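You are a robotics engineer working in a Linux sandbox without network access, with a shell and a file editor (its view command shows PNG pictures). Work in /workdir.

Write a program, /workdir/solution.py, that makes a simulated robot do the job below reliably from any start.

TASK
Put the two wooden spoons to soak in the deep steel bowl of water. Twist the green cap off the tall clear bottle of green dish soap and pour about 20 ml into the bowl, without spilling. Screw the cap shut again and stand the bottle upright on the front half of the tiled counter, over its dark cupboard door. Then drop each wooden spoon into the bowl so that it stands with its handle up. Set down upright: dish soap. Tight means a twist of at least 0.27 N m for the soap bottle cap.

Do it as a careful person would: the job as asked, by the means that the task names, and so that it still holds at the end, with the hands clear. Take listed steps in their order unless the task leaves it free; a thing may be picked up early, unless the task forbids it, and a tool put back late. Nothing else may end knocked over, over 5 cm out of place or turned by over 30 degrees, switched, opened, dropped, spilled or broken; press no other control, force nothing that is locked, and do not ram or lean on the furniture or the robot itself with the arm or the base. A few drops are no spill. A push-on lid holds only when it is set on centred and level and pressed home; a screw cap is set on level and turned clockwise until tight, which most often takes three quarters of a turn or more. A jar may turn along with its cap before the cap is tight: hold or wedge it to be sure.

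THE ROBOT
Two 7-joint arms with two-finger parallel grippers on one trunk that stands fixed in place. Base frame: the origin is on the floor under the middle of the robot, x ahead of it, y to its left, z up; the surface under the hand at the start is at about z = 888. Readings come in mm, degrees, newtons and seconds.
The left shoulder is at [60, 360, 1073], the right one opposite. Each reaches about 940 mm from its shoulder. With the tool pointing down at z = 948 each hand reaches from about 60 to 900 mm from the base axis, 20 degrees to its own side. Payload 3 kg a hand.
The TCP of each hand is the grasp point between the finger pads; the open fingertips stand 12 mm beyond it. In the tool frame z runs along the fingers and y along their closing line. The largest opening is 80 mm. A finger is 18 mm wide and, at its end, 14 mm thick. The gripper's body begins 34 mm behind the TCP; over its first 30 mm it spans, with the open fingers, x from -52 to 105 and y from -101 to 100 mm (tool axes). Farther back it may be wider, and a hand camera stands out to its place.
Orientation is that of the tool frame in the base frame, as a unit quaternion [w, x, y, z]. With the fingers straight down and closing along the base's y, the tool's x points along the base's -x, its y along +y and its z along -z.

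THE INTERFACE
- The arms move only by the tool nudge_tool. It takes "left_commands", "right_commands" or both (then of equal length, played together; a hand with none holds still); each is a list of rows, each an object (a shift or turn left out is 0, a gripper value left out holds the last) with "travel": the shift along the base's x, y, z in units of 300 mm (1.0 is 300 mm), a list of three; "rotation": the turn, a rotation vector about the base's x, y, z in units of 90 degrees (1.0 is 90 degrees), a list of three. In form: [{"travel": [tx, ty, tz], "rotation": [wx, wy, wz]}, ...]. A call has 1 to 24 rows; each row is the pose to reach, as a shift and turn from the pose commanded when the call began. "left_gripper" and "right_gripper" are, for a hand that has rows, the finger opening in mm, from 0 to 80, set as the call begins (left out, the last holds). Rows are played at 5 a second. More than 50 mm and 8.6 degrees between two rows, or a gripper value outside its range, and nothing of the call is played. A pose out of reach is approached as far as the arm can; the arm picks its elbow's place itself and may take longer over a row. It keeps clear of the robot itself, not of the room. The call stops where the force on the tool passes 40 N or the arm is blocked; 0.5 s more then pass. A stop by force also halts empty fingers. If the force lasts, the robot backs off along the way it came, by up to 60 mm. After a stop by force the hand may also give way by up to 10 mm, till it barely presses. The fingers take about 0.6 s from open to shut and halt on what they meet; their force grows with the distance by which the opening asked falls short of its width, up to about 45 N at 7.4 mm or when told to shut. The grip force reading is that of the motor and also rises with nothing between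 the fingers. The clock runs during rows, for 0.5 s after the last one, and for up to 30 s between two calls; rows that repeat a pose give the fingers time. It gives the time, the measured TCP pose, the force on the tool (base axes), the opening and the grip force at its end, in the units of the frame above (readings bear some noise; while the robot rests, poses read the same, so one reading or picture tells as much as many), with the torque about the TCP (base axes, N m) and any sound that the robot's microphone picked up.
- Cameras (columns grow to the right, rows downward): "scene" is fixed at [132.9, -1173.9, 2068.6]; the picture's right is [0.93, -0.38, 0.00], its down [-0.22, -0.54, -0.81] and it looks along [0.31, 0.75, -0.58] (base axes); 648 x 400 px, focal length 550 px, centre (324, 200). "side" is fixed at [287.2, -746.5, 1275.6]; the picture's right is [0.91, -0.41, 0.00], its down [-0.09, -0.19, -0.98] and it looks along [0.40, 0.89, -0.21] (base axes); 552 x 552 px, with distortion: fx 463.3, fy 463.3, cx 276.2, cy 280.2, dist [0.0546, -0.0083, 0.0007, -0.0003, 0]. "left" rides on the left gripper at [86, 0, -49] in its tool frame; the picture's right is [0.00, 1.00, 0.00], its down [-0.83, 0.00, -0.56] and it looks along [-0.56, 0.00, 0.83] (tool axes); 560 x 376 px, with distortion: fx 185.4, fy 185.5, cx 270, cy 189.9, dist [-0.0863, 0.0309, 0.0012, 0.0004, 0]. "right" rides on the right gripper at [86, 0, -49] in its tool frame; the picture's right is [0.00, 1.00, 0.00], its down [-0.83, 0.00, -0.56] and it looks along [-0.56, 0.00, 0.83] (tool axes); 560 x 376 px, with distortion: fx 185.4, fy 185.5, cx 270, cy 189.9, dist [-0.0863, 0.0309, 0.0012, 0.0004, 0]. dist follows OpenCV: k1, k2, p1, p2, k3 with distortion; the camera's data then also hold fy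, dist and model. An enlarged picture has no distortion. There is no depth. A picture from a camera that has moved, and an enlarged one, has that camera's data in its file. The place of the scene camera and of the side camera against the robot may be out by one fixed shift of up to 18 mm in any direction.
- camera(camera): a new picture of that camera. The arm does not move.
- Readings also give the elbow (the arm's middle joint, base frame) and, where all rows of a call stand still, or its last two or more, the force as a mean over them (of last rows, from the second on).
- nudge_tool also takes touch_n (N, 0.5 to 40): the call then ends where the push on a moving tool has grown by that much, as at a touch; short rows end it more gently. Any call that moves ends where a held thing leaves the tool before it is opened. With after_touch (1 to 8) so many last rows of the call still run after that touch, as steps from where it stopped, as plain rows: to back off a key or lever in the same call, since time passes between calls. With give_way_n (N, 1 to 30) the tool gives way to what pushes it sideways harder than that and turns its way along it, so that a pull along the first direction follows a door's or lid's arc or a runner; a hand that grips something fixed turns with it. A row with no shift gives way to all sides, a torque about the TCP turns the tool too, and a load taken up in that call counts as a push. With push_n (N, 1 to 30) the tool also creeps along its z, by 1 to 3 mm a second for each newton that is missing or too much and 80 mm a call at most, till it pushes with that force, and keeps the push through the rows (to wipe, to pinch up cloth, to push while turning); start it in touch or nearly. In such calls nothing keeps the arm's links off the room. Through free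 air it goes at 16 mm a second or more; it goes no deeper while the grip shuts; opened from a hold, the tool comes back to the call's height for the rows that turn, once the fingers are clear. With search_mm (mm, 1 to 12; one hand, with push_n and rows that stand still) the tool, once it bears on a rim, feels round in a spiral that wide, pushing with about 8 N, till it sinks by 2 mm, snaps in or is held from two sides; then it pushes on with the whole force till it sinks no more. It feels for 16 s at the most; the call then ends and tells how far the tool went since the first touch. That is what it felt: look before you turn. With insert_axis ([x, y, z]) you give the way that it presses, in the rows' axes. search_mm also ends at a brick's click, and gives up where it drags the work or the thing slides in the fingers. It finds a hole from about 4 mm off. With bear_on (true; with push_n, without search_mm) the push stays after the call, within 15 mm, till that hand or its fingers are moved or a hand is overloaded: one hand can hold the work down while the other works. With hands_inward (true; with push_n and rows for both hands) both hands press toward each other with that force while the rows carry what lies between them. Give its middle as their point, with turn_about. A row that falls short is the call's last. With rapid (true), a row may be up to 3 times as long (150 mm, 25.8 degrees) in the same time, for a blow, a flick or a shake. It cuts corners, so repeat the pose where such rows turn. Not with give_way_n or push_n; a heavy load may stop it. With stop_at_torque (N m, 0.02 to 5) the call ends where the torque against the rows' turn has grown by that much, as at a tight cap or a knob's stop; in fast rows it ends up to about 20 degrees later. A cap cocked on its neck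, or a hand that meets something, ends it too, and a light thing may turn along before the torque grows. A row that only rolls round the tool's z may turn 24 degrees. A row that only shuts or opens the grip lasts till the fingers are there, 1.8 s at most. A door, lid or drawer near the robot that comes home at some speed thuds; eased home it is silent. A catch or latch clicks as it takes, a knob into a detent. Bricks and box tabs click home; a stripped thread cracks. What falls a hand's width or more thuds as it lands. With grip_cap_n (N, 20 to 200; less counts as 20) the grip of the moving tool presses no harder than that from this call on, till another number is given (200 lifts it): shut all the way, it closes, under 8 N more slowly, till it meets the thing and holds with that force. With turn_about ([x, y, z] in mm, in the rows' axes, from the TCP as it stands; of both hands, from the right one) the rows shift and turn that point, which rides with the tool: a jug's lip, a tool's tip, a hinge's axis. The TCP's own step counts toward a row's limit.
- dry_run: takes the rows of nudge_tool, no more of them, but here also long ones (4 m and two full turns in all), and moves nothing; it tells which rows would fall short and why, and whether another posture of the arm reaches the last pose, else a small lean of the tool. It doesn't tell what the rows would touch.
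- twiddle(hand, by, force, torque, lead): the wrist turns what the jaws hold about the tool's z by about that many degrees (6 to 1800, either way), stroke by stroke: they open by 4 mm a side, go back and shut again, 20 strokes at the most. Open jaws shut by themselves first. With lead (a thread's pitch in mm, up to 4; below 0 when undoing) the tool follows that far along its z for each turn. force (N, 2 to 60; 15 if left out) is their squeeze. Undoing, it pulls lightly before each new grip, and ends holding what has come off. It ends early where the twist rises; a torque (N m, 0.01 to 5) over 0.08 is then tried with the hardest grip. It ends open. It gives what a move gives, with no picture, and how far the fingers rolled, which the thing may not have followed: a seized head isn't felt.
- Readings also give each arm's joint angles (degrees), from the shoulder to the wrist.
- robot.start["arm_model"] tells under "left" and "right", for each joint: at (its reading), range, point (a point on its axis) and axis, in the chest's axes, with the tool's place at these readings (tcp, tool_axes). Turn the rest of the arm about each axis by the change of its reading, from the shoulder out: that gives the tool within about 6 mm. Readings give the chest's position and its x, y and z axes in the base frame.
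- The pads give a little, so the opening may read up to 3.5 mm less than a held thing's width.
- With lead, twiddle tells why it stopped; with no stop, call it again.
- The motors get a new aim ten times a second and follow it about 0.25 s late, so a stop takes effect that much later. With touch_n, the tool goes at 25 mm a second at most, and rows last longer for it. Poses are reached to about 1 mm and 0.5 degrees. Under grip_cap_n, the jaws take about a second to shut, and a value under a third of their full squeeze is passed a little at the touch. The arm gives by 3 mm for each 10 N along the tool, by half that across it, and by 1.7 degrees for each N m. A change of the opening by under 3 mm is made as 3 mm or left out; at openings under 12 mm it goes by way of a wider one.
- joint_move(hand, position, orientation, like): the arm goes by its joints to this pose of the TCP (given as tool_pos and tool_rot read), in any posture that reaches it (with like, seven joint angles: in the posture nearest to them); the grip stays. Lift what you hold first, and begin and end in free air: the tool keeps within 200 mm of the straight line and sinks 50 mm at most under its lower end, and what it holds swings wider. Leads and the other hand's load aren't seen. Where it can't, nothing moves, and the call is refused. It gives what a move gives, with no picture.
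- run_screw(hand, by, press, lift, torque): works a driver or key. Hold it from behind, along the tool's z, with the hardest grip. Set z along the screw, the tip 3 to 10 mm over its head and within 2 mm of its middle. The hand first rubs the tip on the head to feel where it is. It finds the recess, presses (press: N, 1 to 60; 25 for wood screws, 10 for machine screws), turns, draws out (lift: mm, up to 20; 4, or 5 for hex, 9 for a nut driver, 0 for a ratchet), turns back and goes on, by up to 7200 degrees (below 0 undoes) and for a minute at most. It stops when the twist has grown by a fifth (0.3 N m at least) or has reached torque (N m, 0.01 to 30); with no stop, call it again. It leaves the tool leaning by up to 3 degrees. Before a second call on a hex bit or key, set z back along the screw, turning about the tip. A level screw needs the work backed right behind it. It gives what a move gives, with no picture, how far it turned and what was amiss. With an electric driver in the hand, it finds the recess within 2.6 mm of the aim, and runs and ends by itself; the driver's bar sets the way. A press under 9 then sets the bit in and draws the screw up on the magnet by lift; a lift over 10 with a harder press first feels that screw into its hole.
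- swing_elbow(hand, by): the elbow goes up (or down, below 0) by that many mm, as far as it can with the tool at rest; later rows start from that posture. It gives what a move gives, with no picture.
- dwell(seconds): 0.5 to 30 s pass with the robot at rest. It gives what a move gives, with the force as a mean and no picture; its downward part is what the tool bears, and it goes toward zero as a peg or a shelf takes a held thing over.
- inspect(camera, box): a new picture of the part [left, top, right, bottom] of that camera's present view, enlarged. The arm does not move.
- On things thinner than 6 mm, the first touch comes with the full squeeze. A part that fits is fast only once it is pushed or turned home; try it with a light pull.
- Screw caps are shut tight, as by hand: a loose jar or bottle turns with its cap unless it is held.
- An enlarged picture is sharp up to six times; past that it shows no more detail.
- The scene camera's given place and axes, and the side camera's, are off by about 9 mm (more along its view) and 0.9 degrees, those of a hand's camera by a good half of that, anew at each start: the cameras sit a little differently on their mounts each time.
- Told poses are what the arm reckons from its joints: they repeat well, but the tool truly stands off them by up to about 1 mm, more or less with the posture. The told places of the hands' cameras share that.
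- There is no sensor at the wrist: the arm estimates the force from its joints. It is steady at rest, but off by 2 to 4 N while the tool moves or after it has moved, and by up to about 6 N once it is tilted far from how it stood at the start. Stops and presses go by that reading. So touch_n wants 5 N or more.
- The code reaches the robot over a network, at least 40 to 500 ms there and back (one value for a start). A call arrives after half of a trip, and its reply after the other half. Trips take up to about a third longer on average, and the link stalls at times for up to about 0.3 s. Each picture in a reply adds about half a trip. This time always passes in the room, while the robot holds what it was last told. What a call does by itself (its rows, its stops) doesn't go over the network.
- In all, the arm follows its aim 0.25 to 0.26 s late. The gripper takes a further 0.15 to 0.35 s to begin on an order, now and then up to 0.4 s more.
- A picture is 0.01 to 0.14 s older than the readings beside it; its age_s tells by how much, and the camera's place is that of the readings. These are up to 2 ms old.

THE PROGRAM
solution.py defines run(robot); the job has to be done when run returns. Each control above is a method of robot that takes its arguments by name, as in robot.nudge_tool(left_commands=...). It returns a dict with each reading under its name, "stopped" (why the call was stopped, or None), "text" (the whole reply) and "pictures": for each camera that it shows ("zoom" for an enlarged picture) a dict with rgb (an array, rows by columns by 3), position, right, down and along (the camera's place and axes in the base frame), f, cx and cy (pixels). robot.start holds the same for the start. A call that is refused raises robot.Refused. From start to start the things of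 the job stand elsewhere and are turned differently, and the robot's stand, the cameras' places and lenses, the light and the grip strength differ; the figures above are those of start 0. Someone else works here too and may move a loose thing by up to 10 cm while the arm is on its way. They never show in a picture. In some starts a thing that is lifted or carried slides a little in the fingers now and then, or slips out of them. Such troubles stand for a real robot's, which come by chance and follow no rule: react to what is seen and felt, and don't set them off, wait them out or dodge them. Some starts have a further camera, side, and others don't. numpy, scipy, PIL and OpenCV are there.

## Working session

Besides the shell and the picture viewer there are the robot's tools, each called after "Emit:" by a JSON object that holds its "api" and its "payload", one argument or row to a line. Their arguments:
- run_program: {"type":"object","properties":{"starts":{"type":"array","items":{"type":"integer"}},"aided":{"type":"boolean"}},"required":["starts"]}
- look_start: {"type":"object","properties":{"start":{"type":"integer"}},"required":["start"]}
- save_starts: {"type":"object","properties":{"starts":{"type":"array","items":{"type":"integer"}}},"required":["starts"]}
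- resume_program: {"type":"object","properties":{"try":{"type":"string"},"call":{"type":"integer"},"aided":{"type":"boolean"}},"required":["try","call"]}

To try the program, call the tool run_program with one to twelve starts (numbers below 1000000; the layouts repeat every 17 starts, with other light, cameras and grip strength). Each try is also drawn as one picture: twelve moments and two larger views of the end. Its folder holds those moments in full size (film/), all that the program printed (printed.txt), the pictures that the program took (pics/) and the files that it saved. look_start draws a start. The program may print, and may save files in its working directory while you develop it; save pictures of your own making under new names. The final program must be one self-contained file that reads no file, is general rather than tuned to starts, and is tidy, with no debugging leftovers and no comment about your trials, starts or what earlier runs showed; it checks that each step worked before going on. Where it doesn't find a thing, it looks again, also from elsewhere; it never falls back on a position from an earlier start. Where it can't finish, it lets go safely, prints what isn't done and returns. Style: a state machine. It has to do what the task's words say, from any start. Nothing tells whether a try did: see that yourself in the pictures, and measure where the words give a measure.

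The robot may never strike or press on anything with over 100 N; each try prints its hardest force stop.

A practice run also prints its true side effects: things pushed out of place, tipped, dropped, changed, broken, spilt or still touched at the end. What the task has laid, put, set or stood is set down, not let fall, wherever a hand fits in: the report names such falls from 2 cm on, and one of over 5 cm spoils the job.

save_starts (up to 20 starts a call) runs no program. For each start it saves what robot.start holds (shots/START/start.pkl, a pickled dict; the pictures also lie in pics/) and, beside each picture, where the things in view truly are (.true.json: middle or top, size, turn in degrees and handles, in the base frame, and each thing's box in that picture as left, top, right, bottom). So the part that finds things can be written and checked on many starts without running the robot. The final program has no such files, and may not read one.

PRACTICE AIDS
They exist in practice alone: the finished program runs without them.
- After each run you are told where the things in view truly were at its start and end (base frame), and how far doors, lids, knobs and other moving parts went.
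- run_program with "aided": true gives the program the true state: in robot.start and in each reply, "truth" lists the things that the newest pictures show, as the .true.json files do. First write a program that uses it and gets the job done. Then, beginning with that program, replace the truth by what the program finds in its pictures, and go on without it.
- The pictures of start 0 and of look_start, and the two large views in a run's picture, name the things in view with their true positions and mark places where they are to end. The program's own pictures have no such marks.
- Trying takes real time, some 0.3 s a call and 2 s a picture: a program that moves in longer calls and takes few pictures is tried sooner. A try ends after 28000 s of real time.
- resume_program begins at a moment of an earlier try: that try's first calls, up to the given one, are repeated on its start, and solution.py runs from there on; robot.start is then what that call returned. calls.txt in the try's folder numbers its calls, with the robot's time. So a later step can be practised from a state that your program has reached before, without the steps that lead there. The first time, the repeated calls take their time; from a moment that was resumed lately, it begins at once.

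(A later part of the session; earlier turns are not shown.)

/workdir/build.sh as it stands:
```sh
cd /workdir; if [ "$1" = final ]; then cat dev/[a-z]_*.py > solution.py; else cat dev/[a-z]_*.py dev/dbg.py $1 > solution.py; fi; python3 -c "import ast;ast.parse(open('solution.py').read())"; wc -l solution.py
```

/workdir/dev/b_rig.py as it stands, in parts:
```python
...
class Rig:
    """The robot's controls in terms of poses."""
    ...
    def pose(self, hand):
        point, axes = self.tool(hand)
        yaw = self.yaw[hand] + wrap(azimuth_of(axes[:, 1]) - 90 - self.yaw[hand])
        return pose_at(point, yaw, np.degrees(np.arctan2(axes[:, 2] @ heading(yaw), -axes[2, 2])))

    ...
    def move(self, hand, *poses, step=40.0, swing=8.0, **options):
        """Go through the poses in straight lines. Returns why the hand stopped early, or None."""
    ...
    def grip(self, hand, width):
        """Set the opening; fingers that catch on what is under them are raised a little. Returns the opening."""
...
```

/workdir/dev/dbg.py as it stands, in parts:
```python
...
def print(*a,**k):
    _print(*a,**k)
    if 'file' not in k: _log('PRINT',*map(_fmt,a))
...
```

Emit:
{"api": "run_program", "payload": {
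  "starts": [31000,31001,31002,31003,31004,31005,31006,31007,31008,31009,31010,31011]
}}

```text
start 31000: the program ran to its end; ended at 446 s after 200 calls; force stops 0; side effects: none; picture: runs/035_start31000/film.png
truly, at the start (base frame, mm): dish soap bottle middle [634.0, 206.0, 1019.0], turned -97.0 degrees; mixer bowl middle [788.0, -187.0, 835.0], turned -90.0 degrees; tiled counter top [680.0, 200.0, 888.0], turned -90.0 degrees; wooden spoon middle [548.0, -85.0, 896.0], turned -89.0 degrees; wooden spoon middle [924.0, 62.0, 896.0], turned -177.0 degrees; soap bottle cap middle [634.0, 206.0, 1148.0], turned -97.0 degrees
truly, at the end (base frame, mm): dish soap bottle middle [670.0, 285.0, 1019.0], turned 88.0 degrees; mixer bowl middle [796.0, -188.0, 835.0], turned -88.0 degrees; tiled counter top [680.0, 200.0, 888.0], turned -90.0 degrees; wooden spoon middle [842.0, -135.0, 882.0], turned -147.0 degrees; wooden spoon middle [818.0, -120.0, 891.0], turned -124.0 degrees; soap bottle cap middle [670.0, 285.0, 1148.0], turned 125.0 degrees
truly, parts that move: hand sink cold tap turns from 0 (shut) to 90 (open) degrees: 0 at the start, 0 to 0 on the way, 0 at the end; hand sink hot tap turns from 0 (shut) to 90 (open) degrees: 0 at the start, 0 to 0 on the way, -0 at the end; hand soap pump slides from 0 (shut) to 13 (open) mm: -0 at the start, -0 to -0 on the way, -0 at the end
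Done, with 19 ml of soap.

start 31001: the program ran to its end; ended at 430 s after 197 calls; force stops 0; side effects: none; picture: runs/035_start31001/film.png
truly, at the start (base frame, mm): dish soap bottle middle [652.0, 267.0, 1019.0], turned 147.0 degrees; mixer bowl middle [738.0, -137.0, 835.0], turned -90.0 degrees; tiled counter top [630.0, 250.0, 888.0], turned -90.0 degrees; wooden spoon middle [539.0, 33.0, 896.0], turned 71.0 degrees; wooden spoon middle [822.0, 131.0, 896.0], turned -176.0 degrees; soap bottle cap middle [652.0, 267.0, 1148.0], turned 147.0 degrees; bottle cap middle [835.0, 368.0, 1118.0], turned -90.0 degrees
truly, at the end (base frame, mm): dish soap bottle middle [635.0, 318.0, 1019.0], turned 92.0 degrees; mixer bowl middle [735.0, -138.0, 835.0], turned -87.0 degrees; tiled counter top [630.0, 250.0, 888.0], turned -90.0 degrees; wooden spoon middle [758.0, -75.0, 889.0], turned -121.0 degrees; wooden spoon middle [723.0, -66.0, 893.0], turned -88.0 degrees; soap bottle cap middle [635.0, 318.0, 1148.0], turned 139.0 degrees
truly, parts that move: hand sink cold tap turns from 0 (shut) to 90 (open) degrees: 0 at the start, 0 to 0 on the way, 0 at the end; hand sink hot tap turns from 0 (shut) to 90 (open) degrees: 0 at the start, 0 to 0 on the way, 0 at the end; hand soap pump slides from 0 (shut) to 13 (open) mm: -0 at the start, -0 to -0 on the way, -0 at the end; microwave timer dial turns from 0 (shut) to 300 (open) degrees: 0 at the start, 0 to 0 on the way, 0 at the end
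Done, with 20 ml of soap.

start 31002: the program ran to its end; ended at 381 s after 195 calls; force stops 0; side effects: none; picture: runs/035_start31002/film.png
truly, at the start (base frame, mm): dish soap bottle middle [735.0, 234.0, 1019.0], turned 57.0 degrees; mixer bowl middle [838.0, -188.0, 835.0], turned -90.0 degrees; tiled counter top [730.0, 200.0, 888.0], turned -90.0 degrees; wooden spoon middle [599.0, -60.0, 896.0], turned 97.0 degrees; wooden spoon middle [908.0, 73.0, 896.0], turned 179.0 degrees; soap bottle cap middle [735.0, 234.0, 1148.0], turned 57.0 degrees; microwave timer dial middle [771.0, 656.0, 1397.0], turned to 0.0 degrees (shut 0.0, open 300.0); microwave power dial middle [771.0, 656.0, 1494.0], turned to 180.0 degrees (shut 0.0, open 180.0)
truly, at the end (base frame, mm): dish soap bottle middle [682.0, 294.0, 1019.0], turned 79.0 degrees; mixer bowl middle [846.0, -188.0, 835.0], turned -88.0 degrees; tiled counter top [730.0, 200.0, 888.0], turned -90.0 degrees; wooden spoon middle [873.0, -123.0, 885.0], turned -125.0 degrees; wooden spoon middle [860.0, -121.0, 891.0], turned -109.0 degrees; soap bottle cap middle [682.0, 294.0, 1148.0], turned 128.0 degrees
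truly, parts that move: microwave timer dial turns from 0 (shut) to 300 (open) degrees: 0 at the start, 0 to 0 on the way, 0 at the end; microwave power dial turns from 0 (shut) to 180 (open) degrees: 180 at the start, 180 to 180 on the way, 180 at the end; hand sink cold tap turns from 0 (shut) to 90 (open) degrees: 0 at the start, 0 to 0 on the way, 0 at the end; hand sink hot tap turns from 0 (shut) to 90 (open) degrees: 0 at the start, 0 to 0 on the way, 0 at the end; hand soap pump slides from 0 (shut) to 13 (open) mm: -0 at the start, -0 to -0 on the way, -0 at the end
Done, with 20 ml of soap.

start 31003: the program ran to its end; ended at 439 s after 201 calls; force stops 0; side effects: none; picture: runs/035_start31003/film.png
truly, at the start (base frame, mm): dish soap bottle middle [713.0, 252.0, 1019.0], turned -54.0 degrees; mixer bowl middle [788.0, -138.0, 835.0], turned -90.0 degrees; tiled counter top [680.0, 250.0, 888.0], turned -90.0 degrees; wooden spoon middle [551.0, 48.0, 896.0], turned 84.0 degrees; wooden spoon middle [910.0, 110.0, 896.0], turned -17.0 degrees; soap bottle cap middle [713.0, 252.0, 1148.0], turned -54.0 degrees; bottle cap middle [885.0, 351.0, 1118.0], turned -90.0 degrees
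truly, at the end (base frame, mm): dish soap bottle middle [658.0, 319.0, 1019.0], turned 79.0 degrees; mixer bowl middle [796.0, -138.0, 835.0], turned -88.0 degrees; tiled counter top [680.0, 250.0, 888.0], turned -90.0 degrees; wooden spoon middle [841.0, -84.0, 882.0], turned -143.0 degrees; wooden spoon middle [820.0, -74.0, 890.0], turned -120.0 degrees; soap bottle cap middle [658.0, 319.0, 1148.0], turned 128.0 degrees
truly, parts that move: hand sink cold tap turns from 0 (shut) to 90 (open) degrees: 0 at the start, 0 to 0 on the way, 0 at the end; hand sink hot tap turns from 0 (shut) to 90 (open) degrees: 0 at the start, 0 to 0 on the way, -0 at the end; hand soap pump slides from 0 (shut) to 13 (open) mm: -0 at the start, -0 to -0 on the way, -0 at the end; microwave timer dial turns from 0 (shut) to 300 (open) degrees: 0 at the start, 0 to 0 on the way, 0 at the end
Done, with 20 ml of soap.

start 31004: the program ran to its end; ended at 540 s after 250 calls; force stops 0; side effects: none; picture: runs/035_start31004/film.png
truly, at the start (base frame, mm): dish soap bottle middle [577.0, 227.0, 1019.0], turned 41.0 degrees; mixer bowl middle [738.0, -188.0, 835.0], turned -90.0 degrees; tiled counter top [630.0, 200.0, 888.0], turned -90.0 degrees; wooden spoon middle [527.0, -150.0, 896.0], turned 108.0 degrees; wooden spoon middle [778.0, 126.0, 896.0], turned -129.0 degrees; soap bottle cap middle [577.0, 227.0, 1148.0], turned 41.0 degrees; bottle cap middle [856.0, 318.0, 1118.0], turned -90.0 degrees; microwave timer dial middle [671.0, 656.0, 1397.0], turned to 0.0 degrees (shut 0.0, open 300.0); microwave power dial middle [671.0, 656.0, 1494.0], turned to 180.0 degrees (shut 0.0, open 180.0)
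truly, at the end (base frame, mm): dish soap bottle middle [658.0, 249.0, 1019.0], turned 80.0 degrees; mixer bowl middle [735.0, -188.0, 835.0], turned -86.0 degrees; tiled counter top [630.0, 200.0, 888.0], turned -90.0 degrees; wooden spoon middle [767.0, -130.0, 889.0], turned -130.0 degrees; wooden spoon middle [720.0, -115.0, 893.0], turned -88.0 degrees; soap bottle cap middle [658.0, 249.0, 1148.0], turned 120.0 degrees; microwave timer dial middle [671.0, 656.0, 1397.0], turned to 0.0 degrees (shut 0.0, open 300.0)
truly, parts that move: microwave timer dial turns from 0 (shut) to 300 (open) degrees: 0 at the start, 0 to 0 on the way, 0 at the end; microwave power dial turns from 0 (shut) to 180 (open) degrees: 180 at the start, 180 to 180 on the way, 180 at the end; hand sink cold tap turns from 0 (shut) to 90 (open) degrees: 0 at the start, 0 to 0 on the way, 0 at the end; hand sink hot tap turns from 0 (shut) to 90 (open) degrees: 0 at the start, 0 to 0 on the way, 0 at the end; hand soap pump slides from 0 (shut) to 13 (open) mm: -0 at the start, -0 to -0 on the way, -0 at the end
Done, with 20 ml of soap.

start 31005: the program ran to its end; ended at 424 s after 196 calls; force stops 0; side effects: none; picture: runs/035_start31005/film.png
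truly, at the start (base frame, mm): dish soap bottle middle [733.0, 171.0, 1019.0], turned -101.0 degrees; mixer bowl middle [838.0, -238.0, 835.0], turned -90.0 degrees; tiled counter top [730.0, 150.0, 888.0], turned -90.0 degrees; wooden spoon middle [633.0, -269.0, 896.0], turned -73.0 degrees; wooden spoon middle [912.0, 39.0, 896.0], turned 14.0 degrees; soap bottle cap middle [733.0, 171.0, 1148.0], turned -101.0 degrees; bottle cap middle [920.0, 268.0, 1118.0], turned -90.0 degrees
truly, at the end (base frame, mm): dish soap bottle middle [665.0, 237.0, 1019.0], turned 90.0 degrees; mixer bowl middle [835.0, -238.0, 835.0], turned -87.0 degrees; tiled counter top [730.0, 150.0, 888.0], turned -90.0 degrees; wooden spoon middle [864.0, -179.0, 889.0], turned -124.0 degrees; wooden spoon middle [875.0, -191.0, 894.0], turned -136.0 degrees; soap bottle cap middle [665.0, 237.0, 1148.0], turned 128.0 degrees
truly, parts that move: hand sink cold tap turns from 0 (shut) to 90 (open) degrees: 0 at the start, 0 to 0 on the way, 0 at the end; hand sink hot tap turns from 0 (shut) to 90 (open) degrees: 0 at the start, 0 to 0 on the way, 0 at the end; hand soap pump slides from 0 (shut) to 13 (open) mm: -0 at the start, -0 to -0 on the way, -0 at the end
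Done, with 19 ml of soap.

start 31006: the program ran to its end; ended at 452 s after 214 calls; force stops 0; side effects: none; picture: runs/035_start31006/film.png
truly, at the start (base frame, mm): dish soap bottle middle [684.0, 277.0, 1019.0], turned 140.0 degrees; mixer bowl middle [788.0, -137.0, 835.0], turned -90.0 degrees; tiled counter top [680.0, 250.0, 888.0], turned -90.0 degrees; wooden spoon middle [572.0, -19.0, 896.0], turned 94.0 degrees; wooden spoon middle [805.0, 209.0, 896.0], turned 85.0 degrees; soap bottle cap middle [684.0, 277.0, 1148.0], turned 141.0 degrees; bottle cap middle [903.0, 368.0, 1118.0], turned -90.0 degrees
truly, at the end (base frame, mm): dish soap bottle middle [671.0, 298.0, 1019.0], turned 80.0 degrees; mixer bowl middle [796.0, -138.0, 835.0], turned -89.0 degrees; tiled counter top [680.0, 250.0, 888.0], turned -90.0 degrees; wooden spoon middle [830.0, -77.0, 884.0], turned -135.0 degrees; wooden spoon middle [843.0, -87.0, 888.0], turned -135.0 degrees; soap bottle cap middle [671.0, 298.0, 1148.0], turned 130.0 degrees
truly, parts that move: hand sink cold tap turns from 0 (shut) to 90 (open) degrees: 0 at the start, 0 to 0 on the way, 0 at the end; hand sink hot tap turns from 0 (shut) to 90 (open) degrees: 0 at the start, 0 to 0 on the way, -0 at the end; hand soap pump slides from 0 (shut) to 13 (open) mm: -0 at the start, -0 to -0 on the way, -0 at the end
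Done, with 20 ml of soap.

start 31007: the program ran to its end; ended at 442 s after 219 calls; force stops 0; side effects: none; picture: runs/035_start31007/film.png
truly, at the start (base frame, mm): dish soap bottle middle [595.0, 233.0, 1019.0], turned -15.0 degrees; mixer bowl middle [738.0, -187.0, 835.0], turned -90.0 degrees; tiled counter top [630.0, 200.0, 888.0], turned -90.0 degrees; wooden spoon middle [547.0, -33.0, 896.0], turned -111.0 degrees; wooden spoon middle [717.0, 181.0, 896.0], turned 97.0 degrees; soap bottle cap middle [595.0, 233.0, 1148.0], turned -15.0 degrees; bottle cap middle [855.0, 318.0, 1118.0], turned -90.0 degrees; microwave timer dial middle [670.0, 657.0, 1397.0], turned to 0.0 degrees (shut 0.0, open 300.0); microwave power dial middle [670.0, 657.0, 1494.0], turned to 180.0 degrees (shut 0.0, open 180.0)
truly, at the end (base frame, mm): dish soap bottle middle [604.0, 289.0, 1019.0], turned 69.0 degrees; mixer bowl middle [735.0, -188.0, 835.0], turned -88.0 degrees; tiled counter top [630.0, 200.0, 888.0], turned -90.0 degrees; wooden spoon middle [763.0, -128.0, 889.0], turned -125.0 degrees; wooden spoon middle [700.0, -125.0, 890.0], turned -60.0 degrees; soap bottle cap middle [604.0, 289.0, 1148.0], turned 121.0 degrees; microwave timer dial middle [670.0, 657.0, 1397.0], turned to 0.0 degrees (shut 0.0, open 300.0)
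truly, parts that move: microwave timer dial turns from 0 (shut) to 300 (open) degrees: 0 at the start, 0 to 0 on the way, 0 at the end; microwave power dial turns from 0 (shut) to 180 (open) degrees: 180 at the start, 180 to 180 on the way, 180 at the end; hand sink cold tap turns from 0 (shut) to 90 (open) degrees: 0 at the start, 0 to 0 on the way, 0 at the end; hand sink hot tap turns from 0 (shut) to 90 (open) degrees: 0 at the start, 0 to 0 on the way, 0 at the end; hand soap pump slides from 0 (shut) to 13 (open) mm: -0 at the start, -0 to -0 on the way, -0 at the end
soak spoon: the right hand did not arrive (stopped in row 4 (right hand): the held thing left the tool; the commanded pose is now the measured one)
Done, with 20 ml of soap.

start 31008: the program ran to its end; ended at 387 s after 197 calls; force stops 0; side effects: none; picture: runs/035_start31008/film.png
truly, at the start (base frame, mm): dish soap bottle middle [631.0, 208.0, 1019.0], turned 1.0 degrees; mixer bowl middle [738.0, -187.0, 835.0], turned -90.0 degrees; tiled counter top [630.0, 200.0, 888.0], turned -90.0 degrees; wooden spoon middle [514.0, 32.0, 896.0], turned -91.0 degrees; wooden spoon middle [867.0, 113.0, 896.0], turned -3.0 degrees; soap bottle cap middle [631.0, 208.0, 1148.0], turned 1.0 degrees
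truly, at the end (base frame, mm): dish soap bottle middle [650.0, 249.0, 1019.0], turned 86.0 degrees; mixer bowl middle [735.0, -188.0, 835.0], turned -88.0 degrees; tiled counter top [630.0, 200.0, 888.0], turned -90.0 degrees; wooden spoon middle [766.0, -130.0, 889.0], turned -125.0 degrees; wooden spoon middle [724.0, -120.0, 892.0], turned -82.0 degrees; soap bottle cap middle [650.0, 249.0, 1148.0], turned 124.0 degrees; microwave timer dial middle [670.0, 657.0, 1397.0], turned to 0.0 degrees (shut 0.0, open 300.0)
truly, parts that move: hand sink cold tap turns from 0 (shut) to 90 (open) degrees: 0 at the start, 0 to 0 on the way, 0 at the end; hand sink hot tap turns from 0 (shut) to 90 (open) degrees: 0 at the start, 0 to 0 on the way, 0 at the end; hand soap pump slides from 0 (shut) to 13 (open) mm: -0 at the start, -0 to -0 on the way, -0 at the end; microwave timer dial turns from 0 (shut) to 300 (open) degrees: 0 at the start, 0 to 0 on the way, 0 at the end
Done, with 20 ml of soap.

start 31009: the program ran to its end; ended at 445 s after 214 calls; force stops 0; side effects: none; picture: runs/035_start31009/film.png
truly, at the start (base frame, mm): dish soap bottle middle [571.0, 267.0, 1019.0], turned 27.0 degrees; mixer bowl middle [738.0, -138.0, 835.0], turned -90.0 degrees; tiled counter top [630.0, 250.0, 888.0], turned -90.0 degrees; wooden spoon middle [544.0, -145.0, 896.0], turned 74.0 degrees; wooden spoon middle [789.0, 136.0, 896.0], turned -171.0 degrees; soap bottle cap middle [571.0, 267.0, 1148.0], turned 27.0 degrees; bottle cap middle [847.0, 368.0, 1118.0], turned -90.0 degrees; almond milk bottle middle [847.0, 368.0, 1000.0], turned -90.0 degrees
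truly, at the end (base frame, mm): dish soap bottle middle [626.0, 342.0, 1019.0], turned 79.0 degrees; mixer bowl middle [735.0, -138.0, 835.0], turned -88.0 degrees; tiled counter top [630.0, 250.0, 888.0], turned -90.0 degrees; wooden spoon middle [750.0, -70.0, 889.0], turned -114.0 degrees; wooden spoon middle [700.0, -76.0, 890.0], turned -61.0 degrees; soap bottle cap middle [626.0, 342.0, 1148.0], turned 129.0 degrees
truly, parts that move: hand sink cold tap turns from 0 (shut) to 90 (open) degrees: 0 at the start, 0 to 0 on the way, 0 at the end; hand sink hot tap turns from 0 (shut) to 90 (open) degrees: 0 at the start, 0 to 0 on the way, 0 at the end; hand soap pump slides from 0 (shut) to 13 (open) mm: -0 at the start, -0 to -0 on the way, -0 at the end; microwave timer dial turns from 0 (shut) to 300 (open) degrees: 0 at the start, 0 to 0 on the way, 0 at the end
Done, with 21 ml of soap.

start 31010: the program ran to its end; ended at 431 s after 217 calls; force stops 0; side effects: none; picture: runs/035_start31010/film.png
truly, at the start (base frame, mm): dish soap bottle middle [662.0, 156.0, 1019.0], turned -174.0 degrees; mixer bowl middle [788.0, -237.0, 835.0], turned -90.0 degrees; tiled counter top [680.0, 150.0, 888.0], turned -90.0 degrees; wooden spoon middle [564.0, -214.0, 896.0], turned -90.0 degrees; wooden spoon middle [907.0, 56.0, 896.0], turned 175.0 degrees; soap bottle cap middle [662.0, 156.0, 1148.0], turned -174.0 degrees; bottle cap middle [867.0, 268.0, 1118.0], turned -90.0 degrees
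truly, at the end (base frame, mm): dish soap bottle middle [657.0, 237.0, 1019.0], turned 95.0 degrees; mixer bowl middle [785.0, -238.0, 835.0], turned -88.0 degrees; tiled counter top [680.0, 150.0, 888.0], turned -90.0 degrees; wooden spoon middle [823.0, -185.0, 889.0], turned -136.0 degrees; wooden spoon middle [792.0, -170.0, 893.0], turned -103.0 degrees; soap bottle cap middle [657.0, 237.0, 1148.0], turned 130.0 degrees
truly, parts that move: hand sink cold tap turns from 0 (shut) to 90 (open) degrees: 0 at the start, 0 to 0 on the way, 0 at the end; hand sink hot tap turns from 0 (shut) to 90 (open) degrees: 0 at the start, 0 to 0 on the way, 0 at the end; hand soap pump slides from 0 (shut) to 13 (open) mm: -0 at the start, -0 to -0 on the way, -0 at the end; microwave timer dial turns from 0 (shut) to 300 (open) degrees: 0 at the start, 0 to 0 on the way, 0 at the end
Done, with 20 ml of soap.

start 31011: the program ran to its end; ended at 413 s after 195 calls; force stops 0; side effects: none; picture: runs/035_start31011/film.png
truly, at the start (base frame, mm): dish soap bottle middle [681.0, 251.0, 1019.0], turned 175.0 degrees; mixer bowl middle [788.0, -137.0, 835.0], turned -90.0 degrees; tiled counter top [680.0, 250.0, 888.0], turned -90.0 degrees; wooden spoon middle [596.0, -235.0, 896.0], turned 103.0 degrees; wooden spoon middle [826.0, 122.0, 896.0], turned 1.0 degrees; soap bottle cap middle [681.0, 251.0, 1148.0], turned 175.0 degrees; microwave timer dial middle [720.0, 707.0, 1397.0], turned to 0.0 degrees (shut 0.0, open 300.0); microwave power dial middle [720.0, 707.0, 1494.0], turned to 180.0 degrees (shut 0.0, open 180.0)
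truly, at the end (base frame, mm): dish soap bottle middle [660.0, 317.0, 1019.0], turned 81.0 degrees; mixer bowl middle [796.0, -138.0, 835.0], turned -88.0 degrees; tiled counter top [680.0, 250.0, 888.0], turned -90.0 degrees; wooden spoon middle [842.0, -84.0, 883.0], turned -143.0 degrees; wooden spoon middle [806.0, -67.0, 892.0], turned -110.0 degrees; soap bottle cap middle [660.0, 317.0, 1148.0], turned 130.0 degrees
truly, parts that move: microwave timer dial turns from 0 (shut) to 300 (open) degrees: 0 at the start, 0 to 0 on the way, 0 at the end; microwave power dial turns from 0 (shut) to 180 (open) degrees: 180 at the start, 180 to 180 on the way, 180 at the end; hand sink cold tap turns from 0 (shut) to 90 (open) degrees: 0 at the start, 0 to 0 on the way, 0 at the end; hand sink hot tap turns from 0 (shut) to 90 (open) degrees: 0 at the start, 0 to 0 on the way, -0 at the end; hand soap pump slides from 0 (shut) to 13 (open) mm: -0 at the start, -0 to -0 on the way, -0 at the end
Done, with 21 ml of soap.
```

```bash
cd /workdir && cmp solution.py /tmp/final_v1.py; ls runs/035_start31000 runs/035_start31000/film; cat > dev/ends.py <<'EOF'
import cv2,glob,sys,numpy as np
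ims=[]
for d in sorted(glob.glob('runs/'+sys.argv[1]+'*')):
    f=sorted(glob.glob(d+'/film/*'))[-1]; im=cv2.imread(f); h,w=im.shape[:2]
    im=cv2.resize(im[:, int(w*.25):int(w*.95)],(340,int(340*h/(w*.7)))); cv2.putText(im,d[14:],(4,18),0,.6,(0,255,255),2); ims.append(im)
H=max(i.shape[0] for i in ims); ims=[np.pad(i,((0,H-i.shape[0]),(0,0),(0,0))) for i in ims]; ims+=[ims[0]*0]*(-len(ims)%4)
cv2.imwrite('v/ends.png',np.vstack([np.hstack(ims[i:i+4]) for i in range(0,len(ims),4)]))
EOF
python3 dev/ends.py 035; ls runs/034_start2045/state_*; grep -h "twidd" runs/034_start2045/log.txt | cut -c1-420
```

```text
runs/035_start31000:
calls.txt
film
film.png
pics
printed.txt
solution.py

runs/035_start31000/film:
00_0s.png
01_18s.png
02_46s.png
03_65s.png
04_84s.png
05_132s.png
06_164s.png
07_219s.png
08_266s.png
09_315s.png
10_391s.png
11_446s.png
runs/034_start2045/state_016.pkl
runs/034_start2045/state_025.pkl
runs/034_start2045/state_041.pkl
runs/034_start2045/state_047.pkl
runs/034_start2045/state_058.pkl
runs/034_start2045/state_067.pkl
runs/034_start2045/state_073.pkl
runs/034_start2045/state_078.pkl
runs/034_start2045/state_081.pkl
runs/034_start2045/state_092.pkl
runs/034_start2045/state_106.pkl
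runs/034_start2045/state_116.pkl
runs/034_start2045/state_118.pkl
runs/034_start2045/state_132.pkl
runs/034_start2045/state_142.pkl
runs/034_start2045/state_144.pkl
runs/034_start2045/state_157.pkl
runs/034_start2045/state_167.pkl
runs/034_start2045/state_169.pkl
runs/034_start2045/state_183.pkl
runs/034_start2045/state_188.pkl
54 t98 twidd l {'by': -720, 'force': 45, 'torque': 1.0, 'lead': -3.3} [ 638.8  247.9 1158.1   85.1   -0.2] F [ 1.9  0.  -0.6] w 30.9 q [4, 5, 7, 99, 0, 76, 96] fingers rolled: -310.0 | strokes: 3 | stopped: it has come off its thread and is still held
86 t170 twidd l {'by': 720, 'force': 45, 'torque': 0.6, 'lead': 3.3} [ 638.8  248.7 1150.4  224.7   -0.4] F [ 0.8  0.5 -0.2] w 47.9 q [-2, 5, 13, 101, -1, 74, -123] fingers rolled: 234.0 | strokes: 3 | stopped: the twist at the wrist rose to the torque asked for
```

View /workdir/v/ends.png

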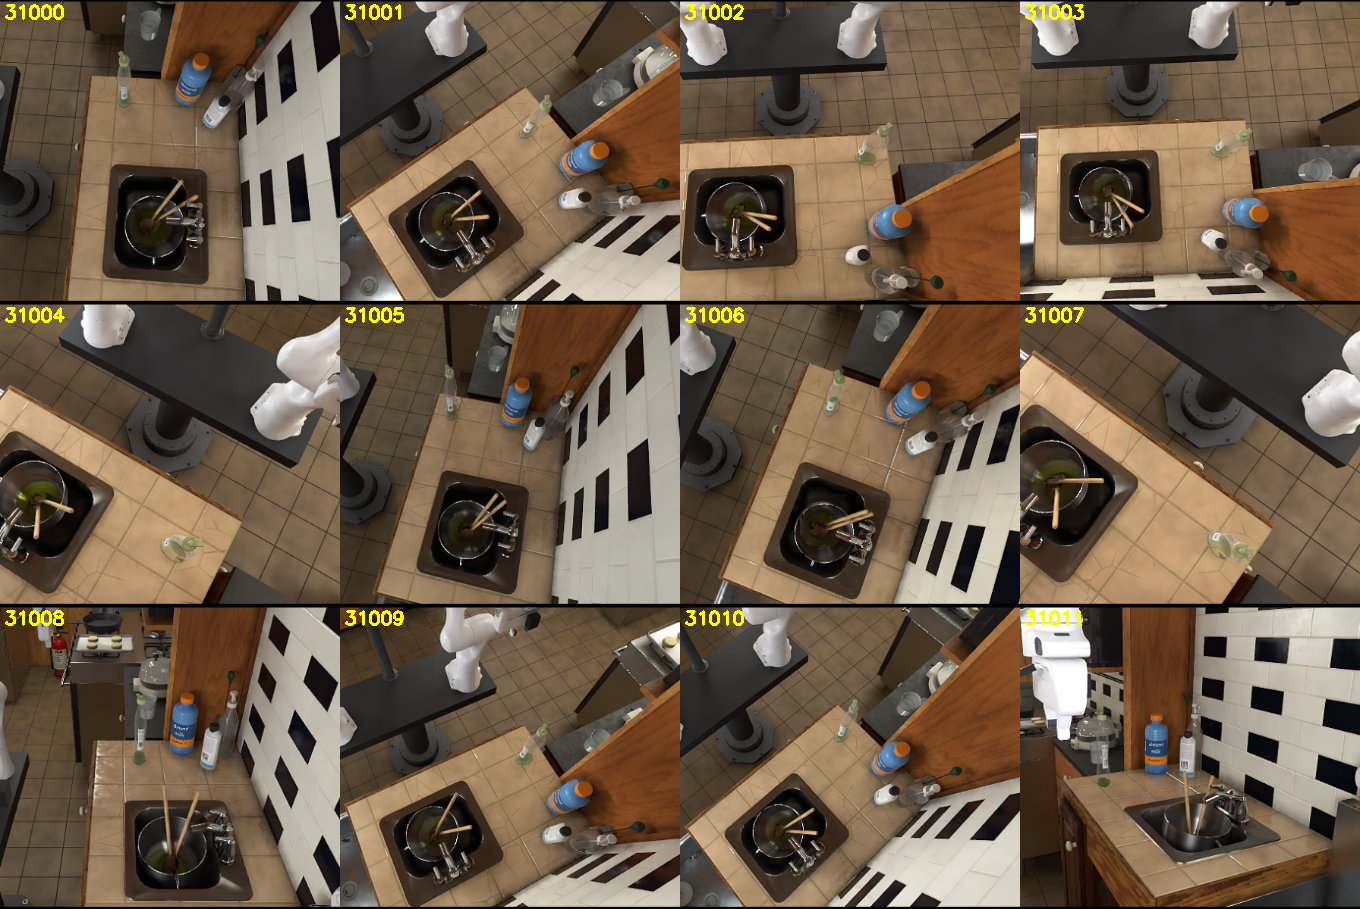

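```bash
cd /workdir && cat dev/a_base.py dev/b_rig.py > solution.py && cat >> solution.py <<'EOF'


def run(robot):
    rig = Rig(robot)
    def cap():
        r = robot.camera(camera="left")
        return [(t["name"][-6:], t.get("yaw")) for t in r.get("truth", []) if "soap bottle" in t["name"]]
    rig.yaw["left"] = 224.0
    print("open", rig.now["left_wrist_torque"], cap())
    rig.grip("left", 0)
    p = rig.pose("left")
    print("shut", rig.now["left_wrist_torque"], cap())
    for d in (-2, -4, -6, 0, 3, 6, 9, 12, 16, 22, 30, 40, 55):
        q = p.copy(); q[3] += d
        rig.move("left", q)
        print(d, rig.now["left_wrist_torque"][2], cap())
EOF
```

```text
(no output)
```

Emit:
{"api": "resume_program", "payload": {
  "try": "034_start2045",
  "call": 86,
  "aided": true
}}

```text
start 2045: the program ran to its end; ended at 188 s after 29 calls; force stops 0; side effects: dish soap is still touched; dish soap/cap is still touched; picture: runs/036_start2045/film.png
truly, at the start (base frame, mm): dish soap bottle middle [690.0, 204.0, 1019.0], turned 145.0 degrees; mixer bowl middle [788.0, -187.0, 835.0], turned -90.0 degrees; tiled counter top [680.0, 200.0, 888.0], turned -90.0 degrees; wooden spoon middle [601.0, -61.0, 896.0], turned 70.0 degrees; wooden spoon middle [911.0, 64.0, 896.0], turned -12.0 degrees; soap bottle cap middle [690.0, 204.0, 1148.0], turned 145.0 degrees; bottle cap middle [885.0, 318.0, 1118.0], turned -90.0 degrees
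truly, at the end (base frame, mm): dish soap bottle middle [638.0, 249.0, 1019.0], turned 70.0 degrees; mixer bowl middle [785.0, -188.0, 835.0], turned -88.0 degrees; tiled counter top [680.0, 200.0, 888.0], turned -90.0 degrees; wooden spoon middle [601.0, -61.0, 896.0], turned 70.0 degrees; wooden spoon middle [911.0, 64.0, 896.0], turned -12.0 degrees; soap bottle cap middle [638.0, 249.0, 1149.0], turned 171.0 degrees; bottle cap middle [885.0, 318.0, 1118.0], turned -90.0 degrees; almond milk bottle middle [885.0, 318.0, 1000.0], turned -90.0 degrees; hand gel bottle middle [972.0, 214.0, 981.0], turned -50.0 degrees; small water jug middle [761.0, 618.0, 915.0], turned 60.0 degrees; hand soap pump middle [1037.0, 273.0, 1157.0], slid to -0.0 (shut 0.0, open 13.0); hand soap bottle middle [1038.0, 278.0, 1008.0], turned 170.0 degrees; bottle brush middle [1038.0, 348.0, 1052.0], turned -90.0 degrees; small jar middle [1038.0, 348.0, 953.0], turned -90.0 degrees
truly, parts that move: hand sink cold tap turns from 0 (shut) to 90 (open) degrees: 0 at the start, 0 to 0 on the way, 0 at the end; hand sink hot tap turns from 0 (shut) to 90 (open) degrees: 0 at the start, 0 to 0 on the way, 0 at the end; hand soap pump slides from 0 (shut) to 13 (open) mm: -0 at the start, -0 to -0 on the way, -0 at the end; microwave timer dial turns from 0 (shut) to 300 (open) degrees: 0 at the start, 0 to 0 on the way, 0 at the end
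open [0.0, 0.07, 0.15] [('bottle', 71.0), ('le cap', 110.0), ('bottle', 170.0)]
shut [0.0, 0.07, 0.13] [('bottle', 71.0), ('le cap', 110.0), ('bottle', 170.0)]
-2 0.67 [('bottle', 70.0), ('le cap', 109.0), ('bottle', 170.0)]
-4 0.92 [('bottle', 70.0), ('le cap', 109.0), ('bottle', 170.0)]
-6 0.79 [('bottle', 71.0), ('le cap', 110.0), ('bottle', 170.0)]
0 -0.38 [('bottle', 72.0), ('le cap', 114.0), ('bottle', 170.0)]
3 -0.26 [('bottle', 71.0), ('le cap', 119.0), ('bottle', 170.0)]
6 -0.21 [('bottle', 71.0), ('le cap', 122.0), ('bottle', 170.0)]
9 -0.14 [('bottle', 71.0), ('le cap', 125.0), ('bottle', 170.0)]
12 -0.13 [('bottle', 71.0), ('le cap', 128.0), ('bottle', 170.0)]
16 -0.02 [('bottle', 71.0), ('le cap', 132.0), ('bottle', 170.0)]
22 0.1 [('bottle', 70.0), ('le cap', 138.0), ('bottle', 170.0)]
30 0.01 [('bottle', 70.0), ('le cap', 146.0), ('bottle', 170.0)]
40 0.11 [('bottle', 70.0), ('le cap', 156.0), ('bottle', 170.0)]
55 0.15 [('bottle', 70.0), ('le cap', 171.0), ('bottle', 170.0)]
```

```bash
cd /workdir && sh build.sh final && cmp solution.py /tmp/final_v1.py && echo restored
```

```text
1733 solution.py
restored
```

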